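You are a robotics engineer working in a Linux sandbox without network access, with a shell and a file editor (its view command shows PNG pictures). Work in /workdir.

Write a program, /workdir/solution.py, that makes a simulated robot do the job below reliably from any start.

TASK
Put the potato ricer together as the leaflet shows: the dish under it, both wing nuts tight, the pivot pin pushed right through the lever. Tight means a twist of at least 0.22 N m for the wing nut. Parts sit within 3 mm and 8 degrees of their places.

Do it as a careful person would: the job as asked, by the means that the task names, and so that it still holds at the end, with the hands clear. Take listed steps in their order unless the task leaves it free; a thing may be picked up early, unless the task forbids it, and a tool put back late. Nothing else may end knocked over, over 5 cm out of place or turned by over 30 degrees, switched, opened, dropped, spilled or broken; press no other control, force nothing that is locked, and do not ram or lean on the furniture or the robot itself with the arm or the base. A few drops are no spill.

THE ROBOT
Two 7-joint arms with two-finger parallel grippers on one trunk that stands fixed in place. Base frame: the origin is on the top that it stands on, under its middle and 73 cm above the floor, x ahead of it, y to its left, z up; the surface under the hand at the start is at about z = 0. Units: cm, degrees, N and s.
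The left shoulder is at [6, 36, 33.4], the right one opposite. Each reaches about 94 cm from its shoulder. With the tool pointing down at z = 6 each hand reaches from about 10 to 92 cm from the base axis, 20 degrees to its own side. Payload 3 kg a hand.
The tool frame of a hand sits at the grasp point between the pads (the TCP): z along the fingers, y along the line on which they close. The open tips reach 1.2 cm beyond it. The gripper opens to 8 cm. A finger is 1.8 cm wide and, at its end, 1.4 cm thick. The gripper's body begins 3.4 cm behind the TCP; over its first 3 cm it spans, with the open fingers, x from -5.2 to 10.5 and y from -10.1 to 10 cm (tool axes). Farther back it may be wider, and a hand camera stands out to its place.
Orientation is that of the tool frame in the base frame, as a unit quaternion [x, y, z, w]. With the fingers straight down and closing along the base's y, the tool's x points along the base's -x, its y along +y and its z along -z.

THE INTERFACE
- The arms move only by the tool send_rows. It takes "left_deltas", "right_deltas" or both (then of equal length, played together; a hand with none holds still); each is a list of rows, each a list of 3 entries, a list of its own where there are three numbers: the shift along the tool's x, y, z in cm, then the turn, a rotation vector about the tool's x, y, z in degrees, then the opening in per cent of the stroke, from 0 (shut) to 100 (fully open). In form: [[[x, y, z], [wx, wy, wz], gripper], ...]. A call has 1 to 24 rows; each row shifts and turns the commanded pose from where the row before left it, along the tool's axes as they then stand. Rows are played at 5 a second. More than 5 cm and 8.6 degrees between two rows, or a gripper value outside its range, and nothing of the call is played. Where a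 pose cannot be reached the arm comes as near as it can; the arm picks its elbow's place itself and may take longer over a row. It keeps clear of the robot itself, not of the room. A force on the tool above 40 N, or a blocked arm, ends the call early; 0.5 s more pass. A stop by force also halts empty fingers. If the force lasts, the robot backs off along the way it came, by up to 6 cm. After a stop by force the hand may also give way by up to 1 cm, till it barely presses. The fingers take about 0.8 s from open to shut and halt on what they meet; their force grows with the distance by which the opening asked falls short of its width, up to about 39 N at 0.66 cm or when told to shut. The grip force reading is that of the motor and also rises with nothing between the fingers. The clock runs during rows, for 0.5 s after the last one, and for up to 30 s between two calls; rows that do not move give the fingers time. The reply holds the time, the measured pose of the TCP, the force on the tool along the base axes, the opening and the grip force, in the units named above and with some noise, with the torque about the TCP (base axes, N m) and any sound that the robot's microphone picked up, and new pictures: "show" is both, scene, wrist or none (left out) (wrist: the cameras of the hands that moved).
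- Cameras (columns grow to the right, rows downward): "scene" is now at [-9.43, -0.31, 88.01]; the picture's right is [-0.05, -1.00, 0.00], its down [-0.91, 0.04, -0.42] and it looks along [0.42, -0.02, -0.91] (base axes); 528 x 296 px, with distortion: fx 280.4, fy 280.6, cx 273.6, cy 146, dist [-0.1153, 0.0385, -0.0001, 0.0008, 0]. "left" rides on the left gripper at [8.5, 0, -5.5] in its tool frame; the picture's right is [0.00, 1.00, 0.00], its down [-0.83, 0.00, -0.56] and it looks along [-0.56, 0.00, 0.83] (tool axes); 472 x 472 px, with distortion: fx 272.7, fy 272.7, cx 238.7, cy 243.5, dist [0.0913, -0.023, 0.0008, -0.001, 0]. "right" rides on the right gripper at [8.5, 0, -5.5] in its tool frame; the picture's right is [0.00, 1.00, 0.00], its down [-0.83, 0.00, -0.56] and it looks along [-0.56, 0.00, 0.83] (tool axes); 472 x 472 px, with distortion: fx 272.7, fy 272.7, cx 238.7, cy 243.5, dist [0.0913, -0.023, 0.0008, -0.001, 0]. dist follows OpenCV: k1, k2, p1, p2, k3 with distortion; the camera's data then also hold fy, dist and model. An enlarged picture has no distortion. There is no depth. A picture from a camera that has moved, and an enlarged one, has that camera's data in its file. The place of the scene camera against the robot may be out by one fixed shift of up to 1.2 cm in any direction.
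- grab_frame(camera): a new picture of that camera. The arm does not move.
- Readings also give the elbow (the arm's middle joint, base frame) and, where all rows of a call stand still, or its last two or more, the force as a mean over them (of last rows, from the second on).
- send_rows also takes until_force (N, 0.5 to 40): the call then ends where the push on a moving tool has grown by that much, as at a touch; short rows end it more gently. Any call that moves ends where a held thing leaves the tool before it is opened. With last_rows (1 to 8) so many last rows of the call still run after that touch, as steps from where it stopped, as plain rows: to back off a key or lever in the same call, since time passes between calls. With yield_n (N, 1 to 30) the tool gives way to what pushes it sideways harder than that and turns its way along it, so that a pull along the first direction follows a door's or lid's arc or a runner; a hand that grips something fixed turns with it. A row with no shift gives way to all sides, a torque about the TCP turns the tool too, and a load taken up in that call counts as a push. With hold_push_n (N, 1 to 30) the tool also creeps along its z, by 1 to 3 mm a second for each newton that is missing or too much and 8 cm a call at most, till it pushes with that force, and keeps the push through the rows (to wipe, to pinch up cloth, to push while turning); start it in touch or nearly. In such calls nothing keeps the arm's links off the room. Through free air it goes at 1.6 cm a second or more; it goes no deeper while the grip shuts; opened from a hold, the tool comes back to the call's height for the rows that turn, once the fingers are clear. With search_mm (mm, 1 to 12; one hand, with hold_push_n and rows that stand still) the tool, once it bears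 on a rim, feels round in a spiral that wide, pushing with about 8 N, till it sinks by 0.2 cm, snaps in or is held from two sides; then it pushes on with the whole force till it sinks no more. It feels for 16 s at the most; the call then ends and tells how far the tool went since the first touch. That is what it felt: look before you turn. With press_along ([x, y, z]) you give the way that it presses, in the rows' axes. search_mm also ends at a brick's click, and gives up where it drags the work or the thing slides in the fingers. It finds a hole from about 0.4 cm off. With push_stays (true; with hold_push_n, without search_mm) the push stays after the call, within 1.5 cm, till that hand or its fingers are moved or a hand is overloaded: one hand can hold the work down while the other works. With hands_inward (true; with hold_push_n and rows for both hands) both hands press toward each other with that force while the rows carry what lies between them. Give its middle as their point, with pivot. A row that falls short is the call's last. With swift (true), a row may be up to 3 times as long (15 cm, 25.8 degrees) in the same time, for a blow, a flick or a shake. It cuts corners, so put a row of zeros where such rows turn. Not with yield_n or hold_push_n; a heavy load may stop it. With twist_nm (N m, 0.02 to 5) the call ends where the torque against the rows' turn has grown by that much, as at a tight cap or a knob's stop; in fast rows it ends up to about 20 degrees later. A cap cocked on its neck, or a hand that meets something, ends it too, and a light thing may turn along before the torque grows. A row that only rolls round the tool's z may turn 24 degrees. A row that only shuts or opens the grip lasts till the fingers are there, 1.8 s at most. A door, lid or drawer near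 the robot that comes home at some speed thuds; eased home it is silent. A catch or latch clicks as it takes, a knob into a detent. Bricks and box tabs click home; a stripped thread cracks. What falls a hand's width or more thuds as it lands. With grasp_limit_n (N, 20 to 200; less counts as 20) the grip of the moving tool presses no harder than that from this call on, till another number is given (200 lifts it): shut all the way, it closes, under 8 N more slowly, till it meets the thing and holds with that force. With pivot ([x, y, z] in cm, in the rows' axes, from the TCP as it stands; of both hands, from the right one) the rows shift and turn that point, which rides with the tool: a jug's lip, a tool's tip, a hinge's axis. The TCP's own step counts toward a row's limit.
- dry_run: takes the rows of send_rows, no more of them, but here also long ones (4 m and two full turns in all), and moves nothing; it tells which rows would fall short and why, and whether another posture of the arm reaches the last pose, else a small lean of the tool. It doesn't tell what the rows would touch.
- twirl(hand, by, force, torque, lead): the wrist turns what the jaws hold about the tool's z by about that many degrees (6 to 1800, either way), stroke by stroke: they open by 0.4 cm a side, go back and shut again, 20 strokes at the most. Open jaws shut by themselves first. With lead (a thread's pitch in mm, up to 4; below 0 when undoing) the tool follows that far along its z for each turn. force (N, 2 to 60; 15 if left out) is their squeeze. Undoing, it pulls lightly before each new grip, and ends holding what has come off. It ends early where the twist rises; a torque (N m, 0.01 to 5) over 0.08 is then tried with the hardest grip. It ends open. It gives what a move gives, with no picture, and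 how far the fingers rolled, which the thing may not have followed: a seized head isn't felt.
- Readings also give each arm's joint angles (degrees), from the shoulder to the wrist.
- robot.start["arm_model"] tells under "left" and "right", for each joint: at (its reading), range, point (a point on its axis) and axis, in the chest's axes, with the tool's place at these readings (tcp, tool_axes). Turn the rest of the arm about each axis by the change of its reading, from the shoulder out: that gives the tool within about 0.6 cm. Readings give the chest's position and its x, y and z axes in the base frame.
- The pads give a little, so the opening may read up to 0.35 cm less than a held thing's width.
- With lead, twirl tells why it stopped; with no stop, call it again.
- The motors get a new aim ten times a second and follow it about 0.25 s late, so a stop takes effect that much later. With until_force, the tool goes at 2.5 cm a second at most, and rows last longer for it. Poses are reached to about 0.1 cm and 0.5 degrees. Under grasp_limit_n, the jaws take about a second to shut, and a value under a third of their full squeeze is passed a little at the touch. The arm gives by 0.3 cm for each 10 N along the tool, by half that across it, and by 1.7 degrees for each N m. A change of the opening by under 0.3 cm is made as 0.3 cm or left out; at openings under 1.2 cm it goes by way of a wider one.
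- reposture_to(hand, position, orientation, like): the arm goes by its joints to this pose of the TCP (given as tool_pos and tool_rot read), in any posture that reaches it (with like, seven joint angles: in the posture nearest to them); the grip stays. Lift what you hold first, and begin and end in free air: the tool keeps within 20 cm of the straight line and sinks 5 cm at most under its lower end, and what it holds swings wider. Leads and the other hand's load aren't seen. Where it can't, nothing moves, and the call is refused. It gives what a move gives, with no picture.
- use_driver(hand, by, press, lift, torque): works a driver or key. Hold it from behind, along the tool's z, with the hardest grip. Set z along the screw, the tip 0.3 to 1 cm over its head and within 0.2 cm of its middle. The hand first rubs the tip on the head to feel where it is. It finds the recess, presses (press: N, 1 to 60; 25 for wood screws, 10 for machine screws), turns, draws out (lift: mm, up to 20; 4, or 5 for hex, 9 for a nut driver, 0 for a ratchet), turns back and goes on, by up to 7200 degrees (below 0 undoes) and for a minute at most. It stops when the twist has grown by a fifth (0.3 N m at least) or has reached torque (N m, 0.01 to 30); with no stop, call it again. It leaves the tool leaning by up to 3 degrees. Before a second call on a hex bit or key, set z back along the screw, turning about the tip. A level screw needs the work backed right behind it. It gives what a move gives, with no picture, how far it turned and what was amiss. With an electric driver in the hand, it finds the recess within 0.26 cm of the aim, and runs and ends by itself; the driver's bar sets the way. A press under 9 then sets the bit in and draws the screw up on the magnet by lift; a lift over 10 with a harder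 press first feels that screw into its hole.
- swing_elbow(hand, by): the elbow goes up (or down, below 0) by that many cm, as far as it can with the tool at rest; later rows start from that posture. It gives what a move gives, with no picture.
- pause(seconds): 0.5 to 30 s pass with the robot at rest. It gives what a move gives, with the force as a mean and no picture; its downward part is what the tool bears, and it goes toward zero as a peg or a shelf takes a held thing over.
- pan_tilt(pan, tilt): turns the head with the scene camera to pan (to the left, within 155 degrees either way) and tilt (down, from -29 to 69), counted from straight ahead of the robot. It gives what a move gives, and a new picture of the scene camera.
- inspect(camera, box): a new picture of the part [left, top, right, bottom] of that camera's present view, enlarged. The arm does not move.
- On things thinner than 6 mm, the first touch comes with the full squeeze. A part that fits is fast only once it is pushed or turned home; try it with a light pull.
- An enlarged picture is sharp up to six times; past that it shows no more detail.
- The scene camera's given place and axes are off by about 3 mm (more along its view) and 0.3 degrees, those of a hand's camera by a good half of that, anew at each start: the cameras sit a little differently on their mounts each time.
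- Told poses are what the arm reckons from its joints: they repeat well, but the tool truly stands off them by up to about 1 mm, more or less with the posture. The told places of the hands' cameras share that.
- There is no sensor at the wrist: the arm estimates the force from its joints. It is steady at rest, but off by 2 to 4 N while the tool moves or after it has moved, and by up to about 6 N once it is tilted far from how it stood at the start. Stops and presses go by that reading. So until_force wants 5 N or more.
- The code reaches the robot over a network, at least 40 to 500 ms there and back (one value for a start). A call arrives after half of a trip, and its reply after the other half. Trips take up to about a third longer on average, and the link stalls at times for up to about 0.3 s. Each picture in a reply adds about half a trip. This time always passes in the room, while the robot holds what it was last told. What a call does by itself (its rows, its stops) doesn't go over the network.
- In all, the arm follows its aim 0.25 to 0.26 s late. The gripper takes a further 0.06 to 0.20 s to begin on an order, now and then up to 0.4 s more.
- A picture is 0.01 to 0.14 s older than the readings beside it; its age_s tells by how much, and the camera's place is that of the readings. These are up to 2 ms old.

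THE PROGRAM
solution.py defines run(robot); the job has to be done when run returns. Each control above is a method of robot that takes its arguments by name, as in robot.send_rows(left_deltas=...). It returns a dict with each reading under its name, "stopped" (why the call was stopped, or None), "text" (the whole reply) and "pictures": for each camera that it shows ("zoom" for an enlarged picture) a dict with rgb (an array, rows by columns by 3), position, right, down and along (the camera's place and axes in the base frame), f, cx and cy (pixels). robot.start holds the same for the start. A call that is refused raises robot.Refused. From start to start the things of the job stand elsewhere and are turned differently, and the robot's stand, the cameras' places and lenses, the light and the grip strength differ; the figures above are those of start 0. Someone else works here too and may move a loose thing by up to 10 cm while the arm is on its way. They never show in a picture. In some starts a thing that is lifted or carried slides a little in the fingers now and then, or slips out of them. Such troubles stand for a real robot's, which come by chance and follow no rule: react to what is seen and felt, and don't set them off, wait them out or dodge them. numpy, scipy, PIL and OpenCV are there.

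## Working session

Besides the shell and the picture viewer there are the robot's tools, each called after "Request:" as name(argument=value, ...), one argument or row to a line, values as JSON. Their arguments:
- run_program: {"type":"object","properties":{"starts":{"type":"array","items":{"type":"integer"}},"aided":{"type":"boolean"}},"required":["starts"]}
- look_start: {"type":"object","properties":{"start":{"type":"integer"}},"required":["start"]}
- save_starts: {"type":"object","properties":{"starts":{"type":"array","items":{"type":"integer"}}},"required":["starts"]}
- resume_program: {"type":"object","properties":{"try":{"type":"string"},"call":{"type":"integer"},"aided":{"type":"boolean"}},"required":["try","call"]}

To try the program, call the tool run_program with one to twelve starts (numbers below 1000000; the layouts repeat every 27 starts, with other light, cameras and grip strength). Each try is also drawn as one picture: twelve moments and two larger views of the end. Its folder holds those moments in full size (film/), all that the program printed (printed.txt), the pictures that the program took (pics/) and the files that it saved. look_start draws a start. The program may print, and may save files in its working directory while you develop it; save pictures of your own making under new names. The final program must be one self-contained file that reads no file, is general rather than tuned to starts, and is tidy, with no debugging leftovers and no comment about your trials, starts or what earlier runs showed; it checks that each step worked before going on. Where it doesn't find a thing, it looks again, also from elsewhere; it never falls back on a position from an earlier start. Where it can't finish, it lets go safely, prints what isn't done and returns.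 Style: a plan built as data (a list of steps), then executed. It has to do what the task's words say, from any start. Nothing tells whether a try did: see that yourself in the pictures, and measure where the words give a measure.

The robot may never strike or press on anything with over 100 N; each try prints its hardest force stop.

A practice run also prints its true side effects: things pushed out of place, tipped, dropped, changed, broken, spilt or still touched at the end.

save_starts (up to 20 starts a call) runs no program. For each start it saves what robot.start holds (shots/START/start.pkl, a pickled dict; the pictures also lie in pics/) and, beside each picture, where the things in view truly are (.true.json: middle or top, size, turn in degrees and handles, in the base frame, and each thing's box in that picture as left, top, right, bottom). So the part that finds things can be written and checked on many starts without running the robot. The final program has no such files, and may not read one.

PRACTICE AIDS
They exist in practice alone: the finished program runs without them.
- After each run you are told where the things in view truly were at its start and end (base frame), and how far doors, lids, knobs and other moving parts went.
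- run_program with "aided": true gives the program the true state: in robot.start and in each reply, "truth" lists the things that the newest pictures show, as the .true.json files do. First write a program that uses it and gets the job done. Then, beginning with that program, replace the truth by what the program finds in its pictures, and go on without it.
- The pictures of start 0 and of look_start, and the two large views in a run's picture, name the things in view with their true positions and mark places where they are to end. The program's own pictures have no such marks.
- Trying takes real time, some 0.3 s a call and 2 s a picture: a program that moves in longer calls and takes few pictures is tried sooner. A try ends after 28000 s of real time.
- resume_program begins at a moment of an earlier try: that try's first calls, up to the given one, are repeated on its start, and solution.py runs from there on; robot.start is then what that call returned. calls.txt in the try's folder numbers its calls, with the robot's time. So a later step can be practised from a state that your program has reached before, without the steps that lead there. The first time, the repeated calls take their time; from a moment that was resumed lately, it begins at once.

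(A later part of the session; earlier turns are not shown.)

```bash
cd /workdir; cat dev/src/c_arm.py dev/src/d_space.py
```

```text
# ---------------------------------------------------------------- the arms' geometry

SIDES = ("left", "right")
MIRROR = {"left": np.array([1.0, -1.0, 1.0]), "right": np.ones(3)}
SHOULDER = np.array([6.0, -36.0, 33.4])
UPPER_ARM = np.array([8.25, 0, 31.6])
FOREARM = np.array([-8.25, 0, 38.4])
WRIST = np.array([-8.8, 0, 20.7])
JOINT_LOW = np.array([-164, -99, -164, 6, -164, -33, -209.0])
JOINT_HIGH = np.array([164, 99, 164, 174, 164, 179, 119.0])
FULL_OPENING = 8.0
DOWN = turn(Y, 180)
MOUNT = frame((8.5, 0, -5.5), np.array([[0, 1, 0], [-0.8268, 0, -0.5625], [-0.5625, 0, 0.8268]]).T)

# Balls that cover each link, as (x, y, z, radius) in the link's frame.
LINK_BALLS = [np.array(balls, float) for balls in (
    [(0, 0, -19, 6.5), (0, -1.5, -11, 6.5), (0, 1.5, -11, 6.5), (0, -6.5, -1, 6.7), (0, 6.5, -1, 6.7)],
    [(0, -3, 8, 7), (0, 3, 8, 7), (0, 0, 17, 6.5)],
    [(-5, -2, -7, 7), (-5, 2, -7, 7), (0, -5.5, 0, 6.5), (0, 5.5, 0, 6.5)],
    [(-6, -2, 5, 7), (-6, 2, 5, 7), (-8.25, 0, 14, 6.5)],
    [(0, -2, -17, 6.5), (0, 2, -17, 6.5), (0, -6, -9, 5.5), (0, 6, -9, 5.5), (0, -7, 0, 5.5), (0, 7, 0, 5.5)],
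    [(0, 0, 0, 6), (-8.8, 0, -2, 6), (-8.8, 0, 5, 5.5)],
    [(0, -6, -7, 5.5), (0, 6, -7, 5.5), (0, 0, -7, 6), (8.5, 0, -7, 3), (0, -3.5, -1, 4), (0, 3.5, -1, 4)])]
BALL_RADII = np.vstack(LINK_BALLS)[:, 3]
COLUMN, LIMB, FOREARM_BALLS = slice(0, 8), slice(8, -6), slice(15, -6)
HAND_BOXES = [((-2.1, 2.1), (-10.2, 10.2), (-5, -3.4)), ((-3.2, 3.2), (-10.3, 10.3), (-10.5, -5)),
              ((-5.3, 0), (-1.8, 1.8), (-8, -4.3)), ((7.6, 10.9), (-1.5, 1.5), (-8.2, -4.7)),
              ((3, 8.5), (-1.2, 1.2), (-10, -6.3)), ((-4.5, 4.5), (-4.5, 4.5), (-17, -10.5)),
              ((-2.5, 2.5), (-10, 10), (-15.7, -11.3))]
FINGER_BOXES = [(0.95, 1.45, (-0.7, 1.2)), (1.05, 2.0, (-1.5, -0.7)), (1.1, 2.7, (-3.4, -1.5))]

# Balls that the robot keeps its arms out of: round the head, and round the feet of the arms.
KEEP_OUT = np.array([(-10, 0, 88, 12), (6, -36, 10, 10.5), (6, 36, 10, 10.5)])

# The mast of the head, facing ahead, and the feet of the arms.
FIXTURES = Model(
    [Tube(0, 4.8, 0, 3.2, None), Tube(0, 3.7, 3.2, 8.6, None), block((-10.5, 7.3), (-2.5, 2.5), (8.6, 10.8)),
     block((-1.6, 1.6), (-1.6, 1.6), (0, 55), pose=shift(-0.3, 0, 10.6) @ turn(Y, -9))]
    + [shape for y in (-36, 36) for shape in (
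        Tube(0, 7, 0, 12, None, shift(6, y)), block((-9.5, 11), (y - 9.9, y + 9.9), (0, 2.5)),
        block((-9, 7), (y - 7.5, y + 7.5), (2.5, 9)))])


def finger_boxes(opening):
    return [((-half, half), sorted((side * opening / 2, side * (opening / 2 + thick))), zs)
            for side in (-1, 1) for half, thick, zs in FINGER_BOXES]


def link_frames(joints):
    """Origins and axes of the seven links of a right arm; the last is the tool frame."""
    axes = list(itertools.accumulate(
        (rotation(axis, joints[..., index]) for index, axis in enumerate((Z, Y, Z, Y, Z, Y, Z))), np.matmul))
    elbow = SHOULDER + axes[2] @ UPPER_ARM
    wrist = elbow + axes[3] @ FOREARM
    shoulder = np.broadcast_to(SHOULDER, elbow.shape)
    return [shoulder, shoulder, elbow, elbow, wrist, wrist, wrist + axes[5] @ WRIST], axes


def mirrored(side, pose):
    signs = np.r_[MIRROR[side], 1]
    return pose * signs * signs[:, None]


def tool_pose(side, joints):
    origins, axes = link_frames(joints)
    return mirrored(side, frame(origins[-1], axes[-1]))


def ball_centres(side, joints):
    return MIRROR[side] * np.concatenate(
        [origin[..., None, :] + balls[:, :3] @ np.swapaxes(axes, -1, -2)
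         for origin, axes, balls in zip(*link_frames(joints), LINK_BALLS)], -2)


def joint_margin(joints):
    return np.minimum(joints - JOINT_LOW, JOINT_HIGH - joints).min(-1)


def postures(side, pose, rolls=np.arange(-207.0, 119, 3)):
    """All the postures that reach a pose, sampled over the angle of the last joint."""
    pose = mirrored(side, pose)
    hand = pose[:3, :3] @ rotation(Z, -rolls)
    span = np.einsum("nij,ni->nj", hand, SHOULDER - pose[:3, 3] + hand @ WRIST)
    upper, fore = length(UPPER_ARM), length(FOREARM)
    cosine = (length(span) ** 2 - upper ** 2 - fore ** 2) / (2 * upper * fore)
    bend = np.degrees(np.arccos(cosine.clip(-1, 1)) + np.arctan2(UPPER_ARM[0], UPPER_ARM[2])
                      - np.arctan2(FOREARM[0], FOREARM[2]))
    back = -(FOREARM + UPPER_ARM @ rotation(Y, bend))
    sine = -span[:, 1] / back[:, 0]
    possible = (np.abs(cosine) < 1) & (np.abs(sine) <= 1)
    found = []
    for flip, lean in itertools.product((1, -1), repeat=2):
        cos = flip * np.sqrt(1 - sine.clip(-1, 1) ** 2)
        spin = np.degrees(np.arctan2(sine, cos))
        pitch = np.degrees(np.arctan2(back[:, 0] * cos, back[:, 2]) - np.arctan2(span[:, 0], span[:, 2]))
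        pitch = (pitch + 90) % 360 - 90
        arm = hand @ rotation(Y, -pitch) @ rotation(Z, -spin) @ rotation(Y, -bend)
        first = np.degrees([np.arctan2(lean * arm[:, 1, 2], lean * arm[:, 0, 2]),
                            lean * np.arccos(arm[:, 2, 2].clip(-1, 1)),
                            np.arctan2(lean * arm[:, 2, 1], -lean * arm[:, 2, 0])])
        found.append(np.c_[first.T, bend, spin, pitch, rolls][possible])
    found = np.vstack(found)
    return found[joint_margin(found) > 0]


# ---------------------------------------------------------------- room to move

REST = np.array([0.3, -71.5, -13.2, 132.7, -6, 132.5, 20.4])
HAND_MARGIN = 0.35
ARM_MARGIN = 1.5
ROUTE_MARGIN = 3.0
JOINT_MARGIN = 7.0
WALL_BEHIND_LEAFLET = 18.0
CLEAR_HEIGHT = 25.0

Way = namedtuple("Way", "cost side poses posture")


def cheapest(options):
    return min(filter(None, options), key=lambda option: option.cost, default=None)


class Thing:
    """A part of the kit, and where it was last seen or put."""

    def __init__(self, name, pose, model=None):
        self.name, self.model, self.pose = name, model or MODELS[name], pose
        self.fitted = self.lost = False

    def at(self, pose):
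        return Thing(self.name, pose, self.model)

    def attitudes(self):
        return attitudes(self.name, self.model)

    def cloud(self):
        return carry(self.pose, self.model.cloud)

    def lookalikes(self):
        return [self.at(self.pose @ change) for change in LOOKALIKES.get(self.name, []) if abs(self.pose[2, 2]) > 0.9]

    def alike(self, pose):
        """The poses in which the part is placed just as it is in this one."""
        return [pose @ turn(Z, yaw) for yaw in range(0, 360, 360 // (self.model.symmetry or 18))]

    def nearest(self, pose, to):
        """Of the poses that are like this one, the one nearest to another."""
        yaw = yaw_of(inverse(pose) @ to)
        period = 360 / (self.model.symmetry or 3600)
        return pose @ turn(Z, period * round(yaw / period))


class Room:
    """What is known of the table and of the arms. Caution is the share of the usual margins that the arms keep."""

    def __init__(self):
        self.things = []
        self.clutter = self.unusable = np.zeros((0, 3))
        self.joints = {}
        self.mishaps = []
        self.refused = {side: [] for side in SIDES}
        self.caution = 1.0

    def named(self, name):
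        return [thing for thing in self.things if thing.name == name]

    @property
    def stand(self):
        return self.named("stand")[0]

    @property
    def leaflet(self):
        return self.named("leaflet")[0]

    def put(self, thing, pose):
        """Note where a part is, with all that is fitted to it; what was taken for clutter there was the part itself."""
        if thing.name == "stand":
            pose = thing.nearest(pose, thing.pose)
            for each in self.fitted():
                each.pose = pose @ inverse(thing.pose) @ each.pose
        thing.pose, thing.lost = pose, False
        self.clutter = self.clutter[cKDTree(thing.cloud()[:, :2]).query(self.clutter[:, :2])[0] > 2.2]

    def fitted(self):
        return [thing for thing in self.things if thing.fitted]

    def assembly(self):
        """The stand and all that is fitted to it, as one thing."""
        stand = self.stand
        parts = [each.model.moved(inverse(stand.pose) @ each.pose) for each in self.fitted()]
        return Thing("stand", stand.pose, joined([stand.model] + parts)) if parts else stand

    def loose(self):
        return [thing for thing in self.things if thing.name in GRIPS and not thing.fitted]

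    def present(self, *but):
        return [thing for thing in self.things if not thing.lost and thing not in but]

    def wall_gap(self, points):
        """The wall is taken to stand close behind the leaflet."""
        if not self.named("leaflet"):
            return np.full(points.shape[:-1], np.inf)
        return WALL_BEHIND_LEAFLET - carry(inverse(self.leaflet.pose), points)[..., 1]

    def screens(self, eye):
        """Balls that cover what of the arms may hide something from a camera."""
        balls = np.vstack([np.c_[ball_centres(side, self.joints[side]), BALL_RADII] for side in SIDES])
        return balls[length(balls[:, :3] - eye) > balls[:, 3] + 12]


def other(side):
    return SIDES[1 - SIDES.index(side)]


def ball_gap(centres, radii, others, other_radii):
    return (length(centres[..., :, None, :] - others[..., None, :, :]) - radii[:, None] - other_radii).min((-1, -2))


def corners(boxes):
    return np.array([corner for box in boxes for corner in itertools.product(*box)])


def tip_height(pose, opening):
    return carry(pose, corners(finger_boxes(opening)))[:, 2].min()


def box_gap(boxes, points):
    """Distance from each point to the nearest of some axis-parallel boxes."""
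    boxes = np.array(boxes)
    return length(np.maximum(boxes[..., 0] - points[:, None], points[:, None] - boxes[..., 1]).clip(0)).min(1)


class Space:
    """The room that one arm has while the other one rests, or stays where it is."""

    def __init__(self, room, side, skip=(), other_rests=True):
        self.room, self.side = room, side
        self.points = np.vstack([room.clutter, FIXTURES.cloud] + [thing.cloud() for thing in room.present(*skip)])
        self.tree = cKDTree(self.points)
        joints = REST if other_rests else room.joints[other(side)]
        self.balls = np.vstack([KEEP_OUT, np.c_[ball_centres(other(side), joints), BALL_RADII]])

    def point_gap(self, points):
        """Distance of points from the table, the wall and the things."""
        things = self.tree.query(points, distance_upper_bound=16)[0]
        return np.minimum(things, np.minimum(points[..., 2], self.room.wall_gap(points)))

    def hand_gap(self, pose, opening):
        boxes = HAND_BOXES + finger_boxes(opening)
        body = carry(pose, corners(HAND_BOXES))
        near = self.points[self.tree.query_ball_point(carry(pose, -6 * Z), 19)]
        robot = box_gap(boxes, carry(inverse(pose), self.balls[:, :3])) - self.balls[:, 3]
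        return min(box_gap(boxes, carry(inverse(pose), near)).min(initial=5), robot.min() - 0.5,
                   body[:, 2].min(), self.room.wall_gap(body).min(), 5 if tip_height(pose, opening) > 0 else 0)

    def arm_gap(self, joints, whole=False):
        """Room left in each posture for the arm, or for the whole of arm and hand."""
        centres = ball_centres(self.side, joints)
        free, far = (slice(8, None), slice(15, None)) if whole else (LIMB, FOREARM_BALLS)
        room = (self.point_gap(centres[..., free, :]) - BALL_RADII[free]).min(-1)
        robot = ball_gap(centres[..., free, :], BALL_RADII[free], self.balls[:, :3], self.balls[:, 3])
        own = ball_gap(centres[..., far, :], BALL_RADII[far], centres[..., COLUMN, :], BALL_RADII[COLUMN])
        refused = [np.abs(joints - posture).max(-1) / 10 for posture in self.room.refused[self.side]]
        return np.min([room, robot, own + ARM_MARGIN, *refused], 0)

    def own_hand_gap(self, pose, joints):
        """Room between the hand and its own arm's column, in each posture."""
        column = carry(inverse(pose), ball_centres(self.side, joints)[:, COLUMN].reshape(-1, 3))
        return (box_gap(HAND_BOXES, column).reshape(len(joints), -1) - BALL_RADII[COLUMN]).min(1)

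    def follow(self, poses, opening):
        """The best way to go through tool poses in straight lines, or None."""
        chain, margin, hand, caution = [], np.inf, np.inf, self.room.caution
        for pose in poses[::-1]:
            hand = min(hand, self.hand_gap(pose, opening))
            if hand < caution * HAND_MARGIN:
                return None
        for pose in poses:
            found = postures(self.side, pose)
            found = found[joint_margin(found) > caution * JOINT_MARGIN]
            if not len(found):
                return None
            if chain:
                jumps = length(chain[-1][:, None] - found)
                found = found[jumps.argmin(1)]
                size, angle = apart(poses[len(chain) - 1], pose)
                margin = np.where(jumps.min(1) < 20 + 5 * size + 1.5 * angle, margin, 0)
            chain.append(found)
            margin = np.minimum(margin, joint_margin(found))
        elbow = link_frames(chain[0])[0][2][:, 2]
        cost = (np.clip(30 - margin, 0, None) ** 2 / 25 + np.clip(52 - elbow, 0, None) / 2
                + np.abs(chain[0][:, [0, 2, 4]]).sum(1) / 30 + 4 * np.clip(1.5 - hand, 0, None) ** 2)
        cost += np.abs(chain[0] - self.room.joints[self.side]).max(1) / 30 + self.bad_luck(poses[-1])
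        order = [index for index in np.argsort(cost) if margin[index] > caution * JOINT_MARGIN]
        keep = order[:8] + order[8::1 + int(len(order) * caution ** 2 / 16)]
        if not keep:
            return None
        gap = np.min([np.minimum(self.arm_gap(found[keep]), self.own_hand_gap(pose, found[keep]))
                      for pose, found in zip(poses, chain)], 0)
        cost = np.where(gap > caution * ARM_MARGIN, cost[keep] + np.clip(6 - gap, 0, None) ** 2 / 2, np.inf)
        return Way(cost.min(), self.side, poses, chain[0][keep[cost.argmin()]]) if np.isfinite(cost.min()) else None

    def bad_luck(self, pose):
        """An extra cost for a pose like one in which this hand has failed before."""
        return 20 * sum(side == self.side and np.less(apart(pose, failed), (3.5, 25)).all()
                        for side, failed in self.room.mishaps)

    def from_above(self, ends, hover, opening):
        """The best way down to one of some tool poses, by way of a pose that much higher; or None."""
        ways = []
        for end in ends:
            poses = [shift(z=hover) @ end, end]
            way = self.follow(poses, opening)
            if way:
                higher = shift(z=max(hover + 3, CLEAR_HEIGHT - end[2, 3])) @ end
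                ways += [way._replace(cost=way.cost + 5), self.follow([higher] + poses, opening)]
        return cheapest(ways)

    def sweep_gap(self, joints, load):
        """Room left in each posture for the arm, the hand and the points of what it holds; a low hand has less."""
        origins, axes = link_frames(joints)
        gaps = [self.arm_gap(joints, whole=True), ROUTE_MARGIN + (origins[-1][:, 2] - CLEAR_HEIGHT + 3) / 4]
        if len(load):
            held = (origins[-1][:, None] + load * MIRROR[self.side] @ np.swapaxes(axes[-1], 1, 2)) * MIRROR[self.side]
            column, none = ball_centres(self.side, joints)[:, COLUMN], np.zeros(len(load))
            gaps += [self.point_gap(held).min(1), ball_gap(held, none, column, BALL_RADII[COLUMN]),
                     ball_gap(held, none, self.balls[:, :3], self.balls[:, 3])]
        return np.min(gaps, 0)

    def leg_is_clear(self, start, end, load, gaining=False):
        """Whether the joints can go straight from start to end, the tool staying near its own straight line.
        A tight spot may only be left, or come to unless the leg has to gain room."""
        travel = np.abs(end - start).max()
        share = np.linspace(0, 1, 3 + int(travel / 4))
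        joints = start + share[:, None] * (end - start)
        tool = link_frames(joints)[0][-1]
        straying = length(tool - tool[0] - share[:, None] * (tool[-1] - tool[0])).max()
        if straying > 16 or tool[:, 2].min() < min(tool[0, 2], tool[-1, 2]) - (0.6 if len(load) else 3.5):
            return False
        gap = self.sweep_gap(joints, load)
        wanted = np.minimum(gap[0] + share * travel / 15, np.inf if gaining else gap[-1] + (1 - share) * travel / 15)
        return bool((gap >= np.minimum(ROUTE_MARGIN, wanted - 0.3)).all())

    def waypoints(self, start, end):
        """Postures to try on the way between two others: first likely ones, then any."""
        found = [REST]
        for share, rise, pull in itertools.product((0, 0.5, 1), (10, 20), (0, 0.6)):
            joints = start + share * (end - start)
            pose = tool_pose(self.side, joints)
            out = (pose[:3, 3] - SHOULDER * MIRROR[self.side]) * (1, 1, 0)
            options = postures(self.side, frame(unit(out) * (45 - length(out)) * pull + rise * Z) @ pose)
            found += sorted(options, key=lambda each: length(each - joints))[:1]
        chance = np.random.default_rng(len(self.room.mishaps))
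        found += [chance.normal(middle, 30) for _ in range(250) for middle in (start, end, REST)]
        return [start] + [joints.clip(JOINT_LOW + JOINT_MARGIN, JOINT_HIGH - JOINT_MARGIN) for joints in found]

    def grow(self, tree, target, load):
        """Extend the nearest of some paths toward a posture, as far as there is room: the new path."""
        path = tree[length(np.array([each[-1] for each in tree]) - target).argmin()]
        for joints in np.linspace(path[-1], target, 2 + int(np.abs(target - path[-1]).max() / 20))[1:]:
            if not self.leg_is_clear(path[-1], joints, load, gaining=True):
                break
            path = path + [joints]
            tree.append(path)
        return path

    def route(self, start, end, load):
        """The postures by way of which the arm gets from start to end."""
        if self.leg_is_clear(start, end, load):
            return [end]
        trees = [[start]], [[end]]
        for target, (first, second) in itertools.product(self.waypoints(start, end), (trees[::-1], trees)):
            there = self.grow(first, target, load)
            back = self.grow(second, there[-1], load)
            if np.allclose(there[-1], back[-1]):
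                path, route = (there + back[-2::-1])[::1 if first is trees[0] else -1], []
                while len(path) > 1:
                    reachable = (index for index in range(len(path) - 1, 1, -1)
                                 if self.leg_is_clear(path[0], path[index], load))
                    path = path[next(reachable, 1):]
                    route.append(path[0])
                return route
        raise NoRoom(f"no free way for the {self.side} arm")
```

```bash
cd /workdir; cat dev/src/e_view.py dev/src/f_find.py
```

```text
# ---------------------------------------------------------------- pictures

class View:
    """A picture, its camera, and what of the robot stands in its way."""

    def __init__(self, picture, pose=None, balls=np.zeros((0, 4)), hand=()):
        self.rgb = picture["rgb"].astype(np.float32)
        axes = np.array([picture[key] for key in ("right", "down", "along")]).T
        self.pose = frame(picture["position"], axes) if pose is None else pose
        self.focus = np.array([picture["f"], picture.get("fy", picture["f"])])
        self.centre = np.array([picture["cx"], picture["cy"]])
        self.distortion = picture.get("dist")
        self.size = np.array(self.rgb.shape[1::-1])
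        self.blank = self.rgb.max(-1) < 0
        self.balls, self.hand = balls, hand
        self.extent, self.maps = None, {}

    @property
    def eye(self):
        return self.pose[:3, 3]

    def scale(self, point):
        """Pixels to the cm at a point."""
        return self.focus[0] / max(1.0, (point - self.eye) @ self.pose[:3, 2])

    def project(self, points):
        local = (points - self.eye) @ self.pose[:3, :3]
        slopes = local[..., :2] / np.maximum(local[..., 2:], 1e-3)
        if self.distortion is not None:
            square = np.minimum((slopes ** 2).sum(-1, keepdims=True), 2.5)
            slopes = slopes * (1 + self.distortion[0] * square + self.distortion[1] * square ** 2)
        return self.centre + self.focus * slopes

    def read(self, image, pixels):
        """The values of a map of this picture at the nearest pixels."""
        pixels = np.rint(pixels).astype(int).clip(0, self.size - 1)
        return image[pixels[..., 1], pixels[..., 0]]

    def sample(self, pixels):
        pixels = pixels.astype(np.float32)
        return cv2.remap(self.rgb, pixels[..., 0], pixels[..., 1], cv2.INTER_LINEAR, borderMode=cv2.BORDER_REPLICATE)

    def shows(self, points, things=()):
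        """Which points lie in the picture, with neither the robot nor one of the things before them."""
        pixels = self.project(points)
        seen = ((pixels >= 3) & (pixels <= self.size - 4)).all(-1) & ~self.read(self.blank, pixels)
        rays = self.eye - points
        for x, y, z, radius in self.balls:
            share = ((((x, y, z) - points) * rays).sum(-1) / (rays ** 2).sum(-1)).clip(0, 1)
            seen &= length(points + share[:, None] * rays - (x, y, z)) > radius
        seen &= ~touches(self.hand, points, rays, 0)
        for thing in things:
            seen &= ~touches(thing.model.shapes, carry(inverse(thing.pose), points), rays @ thing.pose[:3, :3], -0.02)
        return seen

    def open(self):
        """The pixels through which the table is not hidden by the robot."""
        if "open" not in self.maps:
            pixels = grid(*(np.arange(0, size, 4) + 1.5 for size in self.size[::-1]))[:, ::-1]
            seen = self.shows(self.on_table(pixels)).reshape(len(range(0, self.size[1], 4)), -1)
            self.maps["open"] = seen.repeat(4, 0).repeat(4, 1)[:self.size[1], :self.size[0]]
        return self.maps["open"]

    def on_table(self, pixels):
        rays = np.c_[(pixels - self.centre) / self.focus, np.ones(len(pixels))] @ self.pose[:3, :3].T
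        return self.eye + rays * (self.eye[2] / np.maximum(-rays[:, 2:], 1e-3))

    def grain(self, blur):
        """The direction of the edge at each pixel as a complex number of twice its angle, near 0 where there is none."""
        blur = max(0.8, round(2 * blur) / 2)
        if blur not in self.maps:
            width = min(2.5, 0.5 + 0.4 * blur)
            smooth = cv2.GaussianBlur(self.rgb, (0, 0), width)
            slope = cv2.Sobel(smooth, cv2.CV_32F, 1, 0) + 1j * cv2.Sobel(smooth, cv2.CV_32F, 0, 1)
            steep = np.sqrt((np.abs(slope) ** 2).sum(-1)) + 1e-3
            ridge = (steep - 0.8 * cv2.GaussianBlur(steep, (0, 0), 3.5 * width)).clip(0) ** 2
            floor = (1.2 * np.median(steep[~self.blank][::7]) + 8 / width) ** 2
            grain = (slope ** 2).sum(-1) / steep ** 2 * ridge / (ridge + floor) * ~self.blank
            grain = cv2.GaussianBlur(grain.real, (0, 0), 0.6 * blur) + 1j * cv2.GaussianBlur(grain.imag, (0, 0), 0.6 * blur)
            self.maps[blur] = grain / np.hypot(np.abs(grain), 0.45 * width / blur)
        return self.maps[blur]

    def paint(self, name):
        """Which pixels could be of this colour or pattern."""
        if name not in self.maps:
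            red, green, blue = np.moveaxis(np.log(cv2.GaussianBlur(self.rgb, (0, 0), 1) + 10), -1, 0)
            scale = np.clip(self.scale(self.on_table(self.size[None] / 2)[0]), 3, 100)
            coarse = cv2.resize(self.rgb.max(-1).clip(0, 255).astype(np.uint8), None, fx=1 / scale, fy=1 / scale)
            usual = cv2.resize(cv2.medianBlur(coarse, 13), tuple(self.size)) if self.extent else np.percentile(coarse, 65)
            bright = np.maximum(red, blue) - np.log(usual + 10.0)
            grey = (np.abs(red - green - 0.05) < 0.25) & (np.abs(blue - green + 0.2) < 0.28)
            grain = self.grain(1)
            busy = cv2.blur(np.abs(grain), (int(7 * scale),) * 2)
            local = cv2.blur(np.dstack([np.abs(grain), grain.real, grain.imag]), (int(1.5 * scale),) * 2)
            self.maps.update(red=red - green > 0.5, blue=blue - red > 0.05, black=grey & (bright < -0.55),
                             brass=(blue - green < -0.7) & (red - green < 0.5), grey=grey, print=grey & (busy > 0.12),
                             holes=local[..., 0] - length(local[..., 1:]) > 0.15)
        return self.maps[name]

    def covered(self, things, grow):
        """The pixels taken up by things, and those within grow cm of them."""
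        mask = np.zeros(self.blank.shape, np.uint8)
        for thing in things:
            width = 1 + int(2 * grow * self.scale(thing.pose[:3, 3]))
            for shape in thing.model.shapes:
                pixels = self.project(carry(thing.pose @ shape.pose, shape.edges(1e3 * Z, 0.7)[:, :3]))
                hull = cv2.convexHull(pixels.clip(-5e3, 5e3).round().astype(np.int32))
                cv2.fillConvexPoly(mask, hull, 1)
                cv2.polylines(mask, [hull], True, 1, width)
        return mask > 0


def plan_view(tiles, low, high, scale):
    """Pictures taken from one place, joined into one that looks straight down on the table from there."""
    eye = tiles[0].eye
    columns, rows = np.arange(high[1], low[1], -1 / scale), np.arange(high[0], low[0], -1 / scale)
    view = View(dict(rgb=np.zeros((len(rows), len(columns), 3)), position=eye, right=-Y, down=-X, along=-Z,
                     f=scale * eye[2], cx=(high[1] - eye[1]) * scale, cy=(high[0] - eye[0]) * scale),
                balls=tiles[0].balls, hand=tiles[0].hand)
    weights = np.zeros(view.blank.shape, np.float32)
    for tile in tiles:
        tile_lens, own_lens = (np.array([[each.focus[0], 0, each.centre[0]], [0, each.focus[1], each.centre[1]], Z])
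                               for each in (tile, view))
        warp = tile_lens @ tile.pose[:3, :3].T @ view.pose[:3, :3] @ np.linalg.inv(own_lens)
        pixels = grid(*(np.arange(size) for size in tile.blank.shape)).reshape(*tile.blank.shape, 2)
        ramp = np.minimum(pixels, np.array(tile.blank.shape) - 1 - pixels).min(-1).clip(0, 25).astype(np.float32)
        rgb, weight = (cv2.warpPerspective(image, warp, tuple(view.size), flags=cv2.INTER_LINEAR | cv2.WARP_INVERSE_MAP)
                       for image in (tile.rgb, ramp))
        shared = (weights > 0) & (weight > 0)
        if shared.sum() > 200:
            rgb *= np.median(view.rgb[shared] / weights[shared, None] / (rgb[shared] + 0.5), axis=0)
        view.rgb += weight[..., None] * rgb
        weights += weight
    view.extent = tuple(zip(low, high))
    view.rgb /= np.maximum(weights, 1e-6)[..., None]
    view.blank = cv2.dilate(np.uint8(weights == 0), np.ones((7, 7))) > 0
    return view


# ---------------------------------------------------------------- fitting a part to a picture

class Outline:
    """The edges of a thing that a picture can show."""

    def __init__(self, view, thing, others=(), spacing=5):
        self.view = view
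        self.scale = view.scale(carry(thing.pose, thing.model.middle))
        points, directions = thing.model.edges(carry(inverse(thing.pose), view.eye), max(0.1, spacing / self.scale))
        seen = view.shows(carry(thing.pose, points), [each for each in others if each is not thing])
        self.points, self.directions = points[seen], directions[seen]
        self.share = seen.sum() / max(1, len(seen))

    def project(self, pose):
        """Pixels, unit normals and weights of the edge points; edges that run along the view count little."""
        pixels = self.view.project(carry(pose, self.points))
        along = (self.view.project(carry(pose, self.points + 0.01 * self.directions)) - pixels) / 0.01
        return pixels, unit(along)[:, ::-1] * (1, -1), np.minimum(1, length(along) / self.scale)

    def agreement(self, pose, blur=1.0, shifts=np.zeros((1, 3))):
        """How well the picture's edges follow the outline, from 0 to 1, for each shift of the pose."""
        _, normals, weights = self.project(pose)
        pixels = self.view.project(carry(pose, self.points) + shifts[:, None])
        found = self.view.read(self.view.grain(blur), pixels)
        return (found @ (weights * (normals[:, 0] - 1j * normals[:, 1]) ** 2)).real / max(weights.sum(), 1e-6)

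    def search(self, pose, reach):
        """The best pose within a reach along the part's x, y and z and in degrees about its z."""
        arc = np.radians(length(self.points[:, :2]).max())
        reach = np.multiply(reach, (1, 1, 1, arc))
        while True:
            step = max(reach.max() / 7, 1.2 / self.scale)
            *offsets, arcs = [step * np.arange(-count, count + 1) for count in np.round(reach / step)]
            shifts = grid(*offsets) @ pose[:3, :3].T
            turned = [pose @ turn(Z, yaw) for yaw in arcs / arc]
            scores = np.array([self.agreement(each, 0.7 * step * self.scale, shifts) for each in turned])
            which, where = np.unravel_index(scores.argmax(), scores.shape)
            pose = frame(shifts[where]) @ turned[which]
            if step < max(0.08, 2.5 / self.scale):
                return pose
            reach = np.minimum(reach, 1.5 * step)

    def crossings(self, pose, stride):
        """Where the picture has edges across each edge point, in cm, and how clear they are."""
        pixels, normals, weights = self.project(pose)
        across = np.arange(-9, 10)[:, None] * stride * self.scale * normals[:, None]
        profile = sum(self.view.sample(pixels[:, None] + across + side * normals[:, None, ::-1] * (1, -1))
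                      for side in (-2, -1, 0, 1, 2)) / 5
        slope = length(profile[:, 2:] - profile[:, :-2])
        before, here, after = slope[:, :-2], slope[:, 1:-1], slope[:, 2:]
        places = np.arange(-7, 8) + ((after - before) / np.maximum(4 * here - 2 * before - 2 * after, 1e-6)).clip(-0.5, 0.5)
        floor = 3 * np.percentile(slope, 25) + 2
        clear = here ** 2 / (here ** 2 + floor ** 2) * np.sqrt(here / (here.max(1, keepdims=True) + 1e-6))
        rates = np.array([((self.view.project(carry(pose @ twist(0.01 * step), self.points)) - pixels) * normals).sum(1)
                          for step in np.eye(6)]).T / 0.01 / self.scale
        return places * stride, clear * ((here >= before) & (here > after)), weights, rates

    def refine(self, pose, expected, doubt):
        """The pose that fits best, given the standard deviations of the expected one."""
        stride = max(0.018, 0.7 / self.scale)
        prior = np.diag(1 / np.square(doubt))
        for widths in ((5, 4, 3, 3), (3, 2.5, 2, 2, 1.6, 1.6)):
            places, clear, weights, rates = self.crossings(pose, stride)
            offset, step = untwist(inverse(expected) @ pose), np.zeros(6)
            for width in widths:
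                votes = clear * np.exp(-0.5 * ((places - (rates @ step)[:, None]) / (width * stride)) ** 2)
                total = votes.sum(1) + 1e-9
                trust = weights * total / (total + 0.15) * 15 / len(weights) / (1.5 * stride) ** 2
                information = rates.T @ (trust[:, None] * rates)
                step = np.linalg.solve(information + prior,
                                       rates.T @ (trust * (votes * places).sum(1) / total) - prior @ offset)
            pose = pose @ twist(step)
        return pose


# ---------------------------------------------------------------- finding parts

Match = namedtuple("Match", "score pose")
NO_MATCH = Match(0.0, None)
ON_TABLE = np.array([1, 1, 0.15, 0.3, 0.3, 6])
CLUTTER_HEIGHT = 7.0


def best(matches):
    return max(matches, key=lambda match: match.score, default=NO_MATCH)


def fit(view, thing, others, reach, doubt, certain=False):
    """The thing's pose in a picture, and how well the picture bears it out, from 0 to 1. Unless it is certain to be
    there, its colours count too, and how much of it shows."""
    model, trial = thing.model, thing.at(thing.pose)
    others = [each for each in others if each is not thing]
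    for settle in (lambda: outline.search(trial.pose, reach), lambda: outline.refine(trial.pose, thing.pose, doubt)):
        outline = Outline(view, trial, others)
        if len(outline.points) < 8:
            return Match(0.0, thing.pose)
        trial.pose = settle()
    agreement = outline.agreement(trial.pose, 0.8 + 0.03 * outline.scale)[0]
    if certain:
        return Match(agreement * min(1, len(outline.points) / 40), trial.pose)
    points = trial.cloud()
    seen = view.shows(points, others + [trial])
    colours = [view.read(view.paint(paint), view.project(points[seen & (model.paints == paint)]))
               for paint in {shape.paint for shape in model.shapes[:2]}]
    colour = min([each.mean() for each in colours if len(each)], default=0.5)
    return Match(agreement * min(1, 0.2 + 1.5 * colour) * min(1, 0.3 + outline.share), trial.pose)


def fit_resting(view, thing, others, distance, angle):
    """The same for a part that rests on the table, within a distance and a turn of where it is thought to be."""
    rest, model = min(thing.attitudes(), key=lambda each: length(each[0][2, :3] - thing.pose[2, :3]))
    lying = Thing(thing.name, level(thing.pose @ inverse(rest)), model)
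    score, pose = fit(view, lying, [each for each in others if each is not thing],
                      (distance, distance, 0, angle * bool(model.symmetry)), ON_TABLE)
    return Match(score, level(pose) @ rest)


def fit_held(view, thing, others, tool, slide, swivel=6, yaws=(0,), leans=(0,), rolls=(0,)):
    """The same for a part in the fingers, which may have slid on the pads by so much along and across the line of
    sight. It may also have turned about its own axis, leant to one pad and rolled between them by some angles."""
    hold = inverse(tool) @ thing.pose
    sight = carry(inverse(tool), view.eye) - carry(hold, thing.model.middle)
    jaws, matches = turn(Y, np.degrees(np.arctan2(-sight[2], sight[0]))) @ turn(X, 90), []
    for yaw, lean, roll in itertools.product(yaws, leans, rolls):
        inside = inverse(jaws) @ turn(X, lean) @ hold @ turn(Z, yaw)
        start = Thing(thing.name, tool @ jaws @ turn(Z, roll), thing.model.moved(inside))
        doubt = np.r_[0.6 * np.array(slide), 0.12, 1.2, 2, swivel / 1.2]
        score, pose = fit(view, start, others, (*slide, 0.2, swivel), doubt, certain=True)
        matches.append(Match(score, pose @ inside))
    return best(matches)


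def perforation(view, thing):
    """How clearly a picture has the outermost ring of the sieve's holes in its place, with plain floor round it."""
    def ripple(radius):
        ring = carry(thing.pose, circle(radius, 0.3 * (thing.pose[2, 2] > 0), 0.12)[None, :, :3])
        return np.abs(np.diff(np.log(view.sample(view.project(ring)).sum(-1) + 30))).mean()

    return ripple(2.68) - ripple(3.05) if thing.name == "sieve" else 0


def scan(view, model, known, count):
    """The poses on the table where a plan view looks most like the top of a part."""
    scale = view.scale(np.zeros(3))
    step = max(model.radius / 14, 2 / scale)
    points, directions = model.edges(1e3 * Z, 2.5 * step)
    top = ~touches(model.shapes, points + 0.1 * Z, 0 * points + 99 * Z, 0.02) & (np.abs(directions[:, 2]) < 0.9)
    points, directions = points[top], directions[top]
    patch = model.cloud[model.paints == model.paints[0]]
    patch = patch[::1 + len(patch) // 16]
    bare = view.open() & ~view.covered(known, 0.2)
    grain, painted = view.grain(0.7 * step * scale) * bare, view.paint(model.paints[0]) & bare
    detail = np.abs(view.grain(1)) * bare
    spots = grid(*(np.arange(low, high, step) for low, high in view.extent), [0])
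    pixels, size = view.project(spots + model.middle[2] * Z), (int(2 * model.radius * scale),) * 2
    busy, coloured = (view.read(cv2.boxFilter(np.float32(each), -1, size, normalize=False), pixels) / scale
                      for each in (detail, painted))
    sweep = 360 / model.symmetry if model.symmetry else 1
    yaws = spaced(0, sweep, np.degrees(1.7 * step / model.radius))
    spots = spots[(busy > 0.3 * len(points) * step) & (coloured > model.radius * scale / 2)]
    scores = np.zeros((len(spots), len(yaws)))
    batches = np.array_split(np.arange(len(spots)), 1 + len(spots) // 2000)
    for (index, yaw), batch in itertools.product(enumerate(yaws), batches):
        edge, ahead, inside, outside = (each @ rotation(Z, yaw).T for each in (
            points, points + 0.01 * directions, patch, model.surroundings[::2]))
        likely = batch[view.read(painted, view.project(inside + spots[batch, None])).mean(1) > 0.25]
        here = spots[likely, None]
        pixels = view.project(edge + here)
        along = unit(view.project(ahead + here) - pixels)
        match = (view.read(grain, pixels) * (along[..., 1] + 1j * along[..., 0]) ** 2).real.mean(1)
        around = 1 - view.read(detail, view.project(outside + here)).mean(1)
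        scores[likely, index] = match / (0.4 + 0.6 * view.read(bare, pixels).mean(1)) * around ** (6 / model.radius)
    poses = []
    while len(poses) < count and scores.size and scores.max() > 0:
        where, which = np.unravel_index(scores.argmax(), scores.shape)
        poses.append(flat(*spots[where, :2], yaws[which]))
        turned = np.abs((yaws - yaws[which] + sweep / 2) % sweep - sweep / 2)
        scores[np.ix_(length(spots - spots[where]) < model.radius, (turned < 60) | (model.symmetry != 1))] = 0
    return poses, step


def specks(view, known, count):
    """The spots where a plan view shows something small and grey by itself, with sharp edges in all directions."""
    def spread(image, size):
        return cv2.GaussianBlur(np.float32(image), (0, 0), size * scale)

    scale = view.scale(np.zeros(3))
    grey = np.log(cv2.GaussianBlur(view.rgb, (0, 0), 0.8).sum(-1) + 30)
    slope = cv2.Sobel(grey, cv2.CV_32F, 1, 0) + 1j * cv2.Sobel(grey, cv2.CV_32F, 0, 1)
    slope *= view.open() & ~view.covered(known, 0.6)
    grain = slope ** 2 / (np.abs(slope) + 1e-6)
    near, wide = (spread(np.abs(slope), size) - np.hypot(spread(grain.real, size), spread(grain.imag, size))
                  for size in (0.7, 2.5))
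    strength = near / (wide + 0.05) * np.minimum(1, 5 * spread(view.paint("grey"), 0.7))
    peaks = np.argwhere((strength == cv2.dilate(strength, np.ones((int(4 * scale),) * 2))) & (strength > 0.1))
    spots = view.on_table(peaks[np.argsort(-strength[tuple(peaks.T)])[:count], ::-1])
    return spots + (view.eye - spots) / view.eye[2]


def turned_starts(thing, spot, ways):
    """A part at a spot on the table in all the ways in which it can lie, roughly."""
    return [thing.at(flat(*spot[:2], yaw) @ rest) for rest, model in ways
            for yaw in range(0, 360 // (model.symmetry or 360), 36)]


def isolation(view, thing, known):
    """How bare the table is round a thing, from 0 to 1."""
    band = view.covered([thing], 2) & ~view.covered([thing, *known], 0.7) & view.open()
    return 1 - np.abs(view.grain(1)[band]).sum() / (1 + band.sum())


def overlaps(thing, others):
    own = thing.cloud()[:, :2]
    taken = [FIXTURES.cloud[FIXTURES.cloud[:, 2] < 4, :2]] + [each.cloud()[:, :2] for each in others]
    return any((cKDTree(first).query(second, distance_upper_bound=0.5)[0] < 0.5).mean() > 0.3
               for points in taken for first, second in ((own, points), (points, own)))


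def rate(view, starts, known, distance, angle):
    """How well a plan view bears out a part that lies by itself on the table, near one of some poses."""
    score, pose = best(fit_resting(view, thing, known, distance, angle) for thing in starts)
    found = starts[0].at(pose)
    return Match(score * isolation(view, found, known) ** min(3, 12 / found.model.radius), pose)


def candidates(view, thing, known, ways):
    """Where a plan view may show a part, resting in one of some ways, apart from the known things."""
    found = []
    if thing.name == "nut":
        found += [rate(view, turned_starts(thing, spot, ways), known, 1.4, 20) for spot in specks(view, known, 4)]
    else:
        for rest, model in ways:
            poses, step = scan(view, model, known, 4)
            found += [rate(view, [thing.at(pose @ rest)], known, 1.5 * step, np.degrees(2 * step / model.radius))
                      for pose in poses]
    return [match for match in found if not overlaps(thing.at(match.pose), known)]


def confirm(views, thing, known):
    """How well all the views that show its place bear out a part; those from near by count most."""
    weights = [view.shows(thing.cloud(), known).mean() ** 2 * 40 / view.eye[2] for view in views]
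    votes, pose = 0.0, None
    for index in np.argsort(weights)[::-1]:
        view, weight = views[index], weights[index]
        if weight > 0.05:
            distance = 1.5 if pose is None or view.eye[2] > 60 else 0.5
            start = thing if pose is None else thing.at(pose)
            match = rate(view, [start], known, distance, 30 / thing.model.radius)
            votes, pose = votes + weight * match.score, match.pose if pose is None else pose
    return Match(votes / (sum(weights) + 0.15), thing.pose if pose is None else pose)


def identify(views, thing, known, ways, likelihood):
    """The places that the views bear out for a part, the best first, given how likely each is beforehand."""
    def weighed(match):
        return Match(match.score * likelihood(match.pose), match.pose)

    found = sorted((weighed(match) for view in views for match in candidates(view, thing, known, ways)),
                   key=lambda match: -match.score)
    chosen = []
    for match in found:
        gaps = [apart(match.pose, each.nearest(each.pose, match.pose)) for each in chosen]
        if match.score > 0.4 * found[0].score and not any(np.less(gap, (1.5, 15)).all() for gap in gaps):
            chosen.append(thing.at(match.pose))
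    rivals = [each for first in chosen[:6] for each in first.lookalikes() if tilt_of(each.pose) < 20]
    rated = [weighed(confirm(views, each, known)) for each in chosen[:6] + rivals]
    print("identify", thing.name, " ".join("%.2f@%.0f,%.0f/%.0f" % (m.score, *m.pose[:2, 3], tilt_of(m.pose)) for m in sorted(rated, key=lambda m: -m.score)[:3]))  # DEBUG
    return sorted(rated, key=lambda match: -match.score)


def chart(views, things):
    """Points that stand for whatever else is on the table, and the spots where nothing can be put down. A narrow mark
    by itself and without colour is taken for a shadow; what stands as far back as the leaflet is taken to be as tall."""
    xs, ys = np.arange(-10.0, 76), np.arange(-90.0, 91)
    cells = grid(xs, ys, [0])
    plain, busy, tinted, beside = np.zeros((4, len(cells)), bool)
    for view in views:
        seen, pixels, known = view.shows(cells), view.project(cells), view.covered(things, 1.8)
        marks = (np.abs(view.grain(1)) > 0.6) | ~view.paint("grey") | view.paint("black"), ~view.paint("grey")
        marked, coloured = (view.read(cv2.blur(np.float32(each & ~known & view.open()), (19, 19)) > 0.12, pixels)
                            for each in marks)
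        unknown = seen & ~view.read(known, pixels)
        plain |= unknown & ~marked
        busy |= unknown & marked
        tinted |= unknown & coloured
        beside |= seen & view.read(view.covered([each for each in things if each.name != "leaflet"], 1.8), pixels)
    tinted, broad, busy = (cv2.morphologyEx(np.uint8(each & ~plain).reshape(len(xs), -1), cv2.MORPH_OPEN,
                                            np.ones((size, size))) for each, size in ((tinted, 3), (busy, 5), (busy, 3)))
    busy = (busy & cv2.dilate(tinted | broad, np.ones((17, 17)))).ravel() > 0
    leaflet = next(each for each in things if each.name == "leaflet")
    tops = (1.75 * carry(inverse(leaflet.pose), cells)[:, 1]).clip(CLUTTER_HEIGHT, leaflet.model.high[2] + 1)
    clutter = [cells[busy] + share * np.outer(tops[busy], Z) for share in (1, 0.75, 0.5, 0.25)]
    return np.vstack(clutter), cells[busy | ~(plain | beside)]
```

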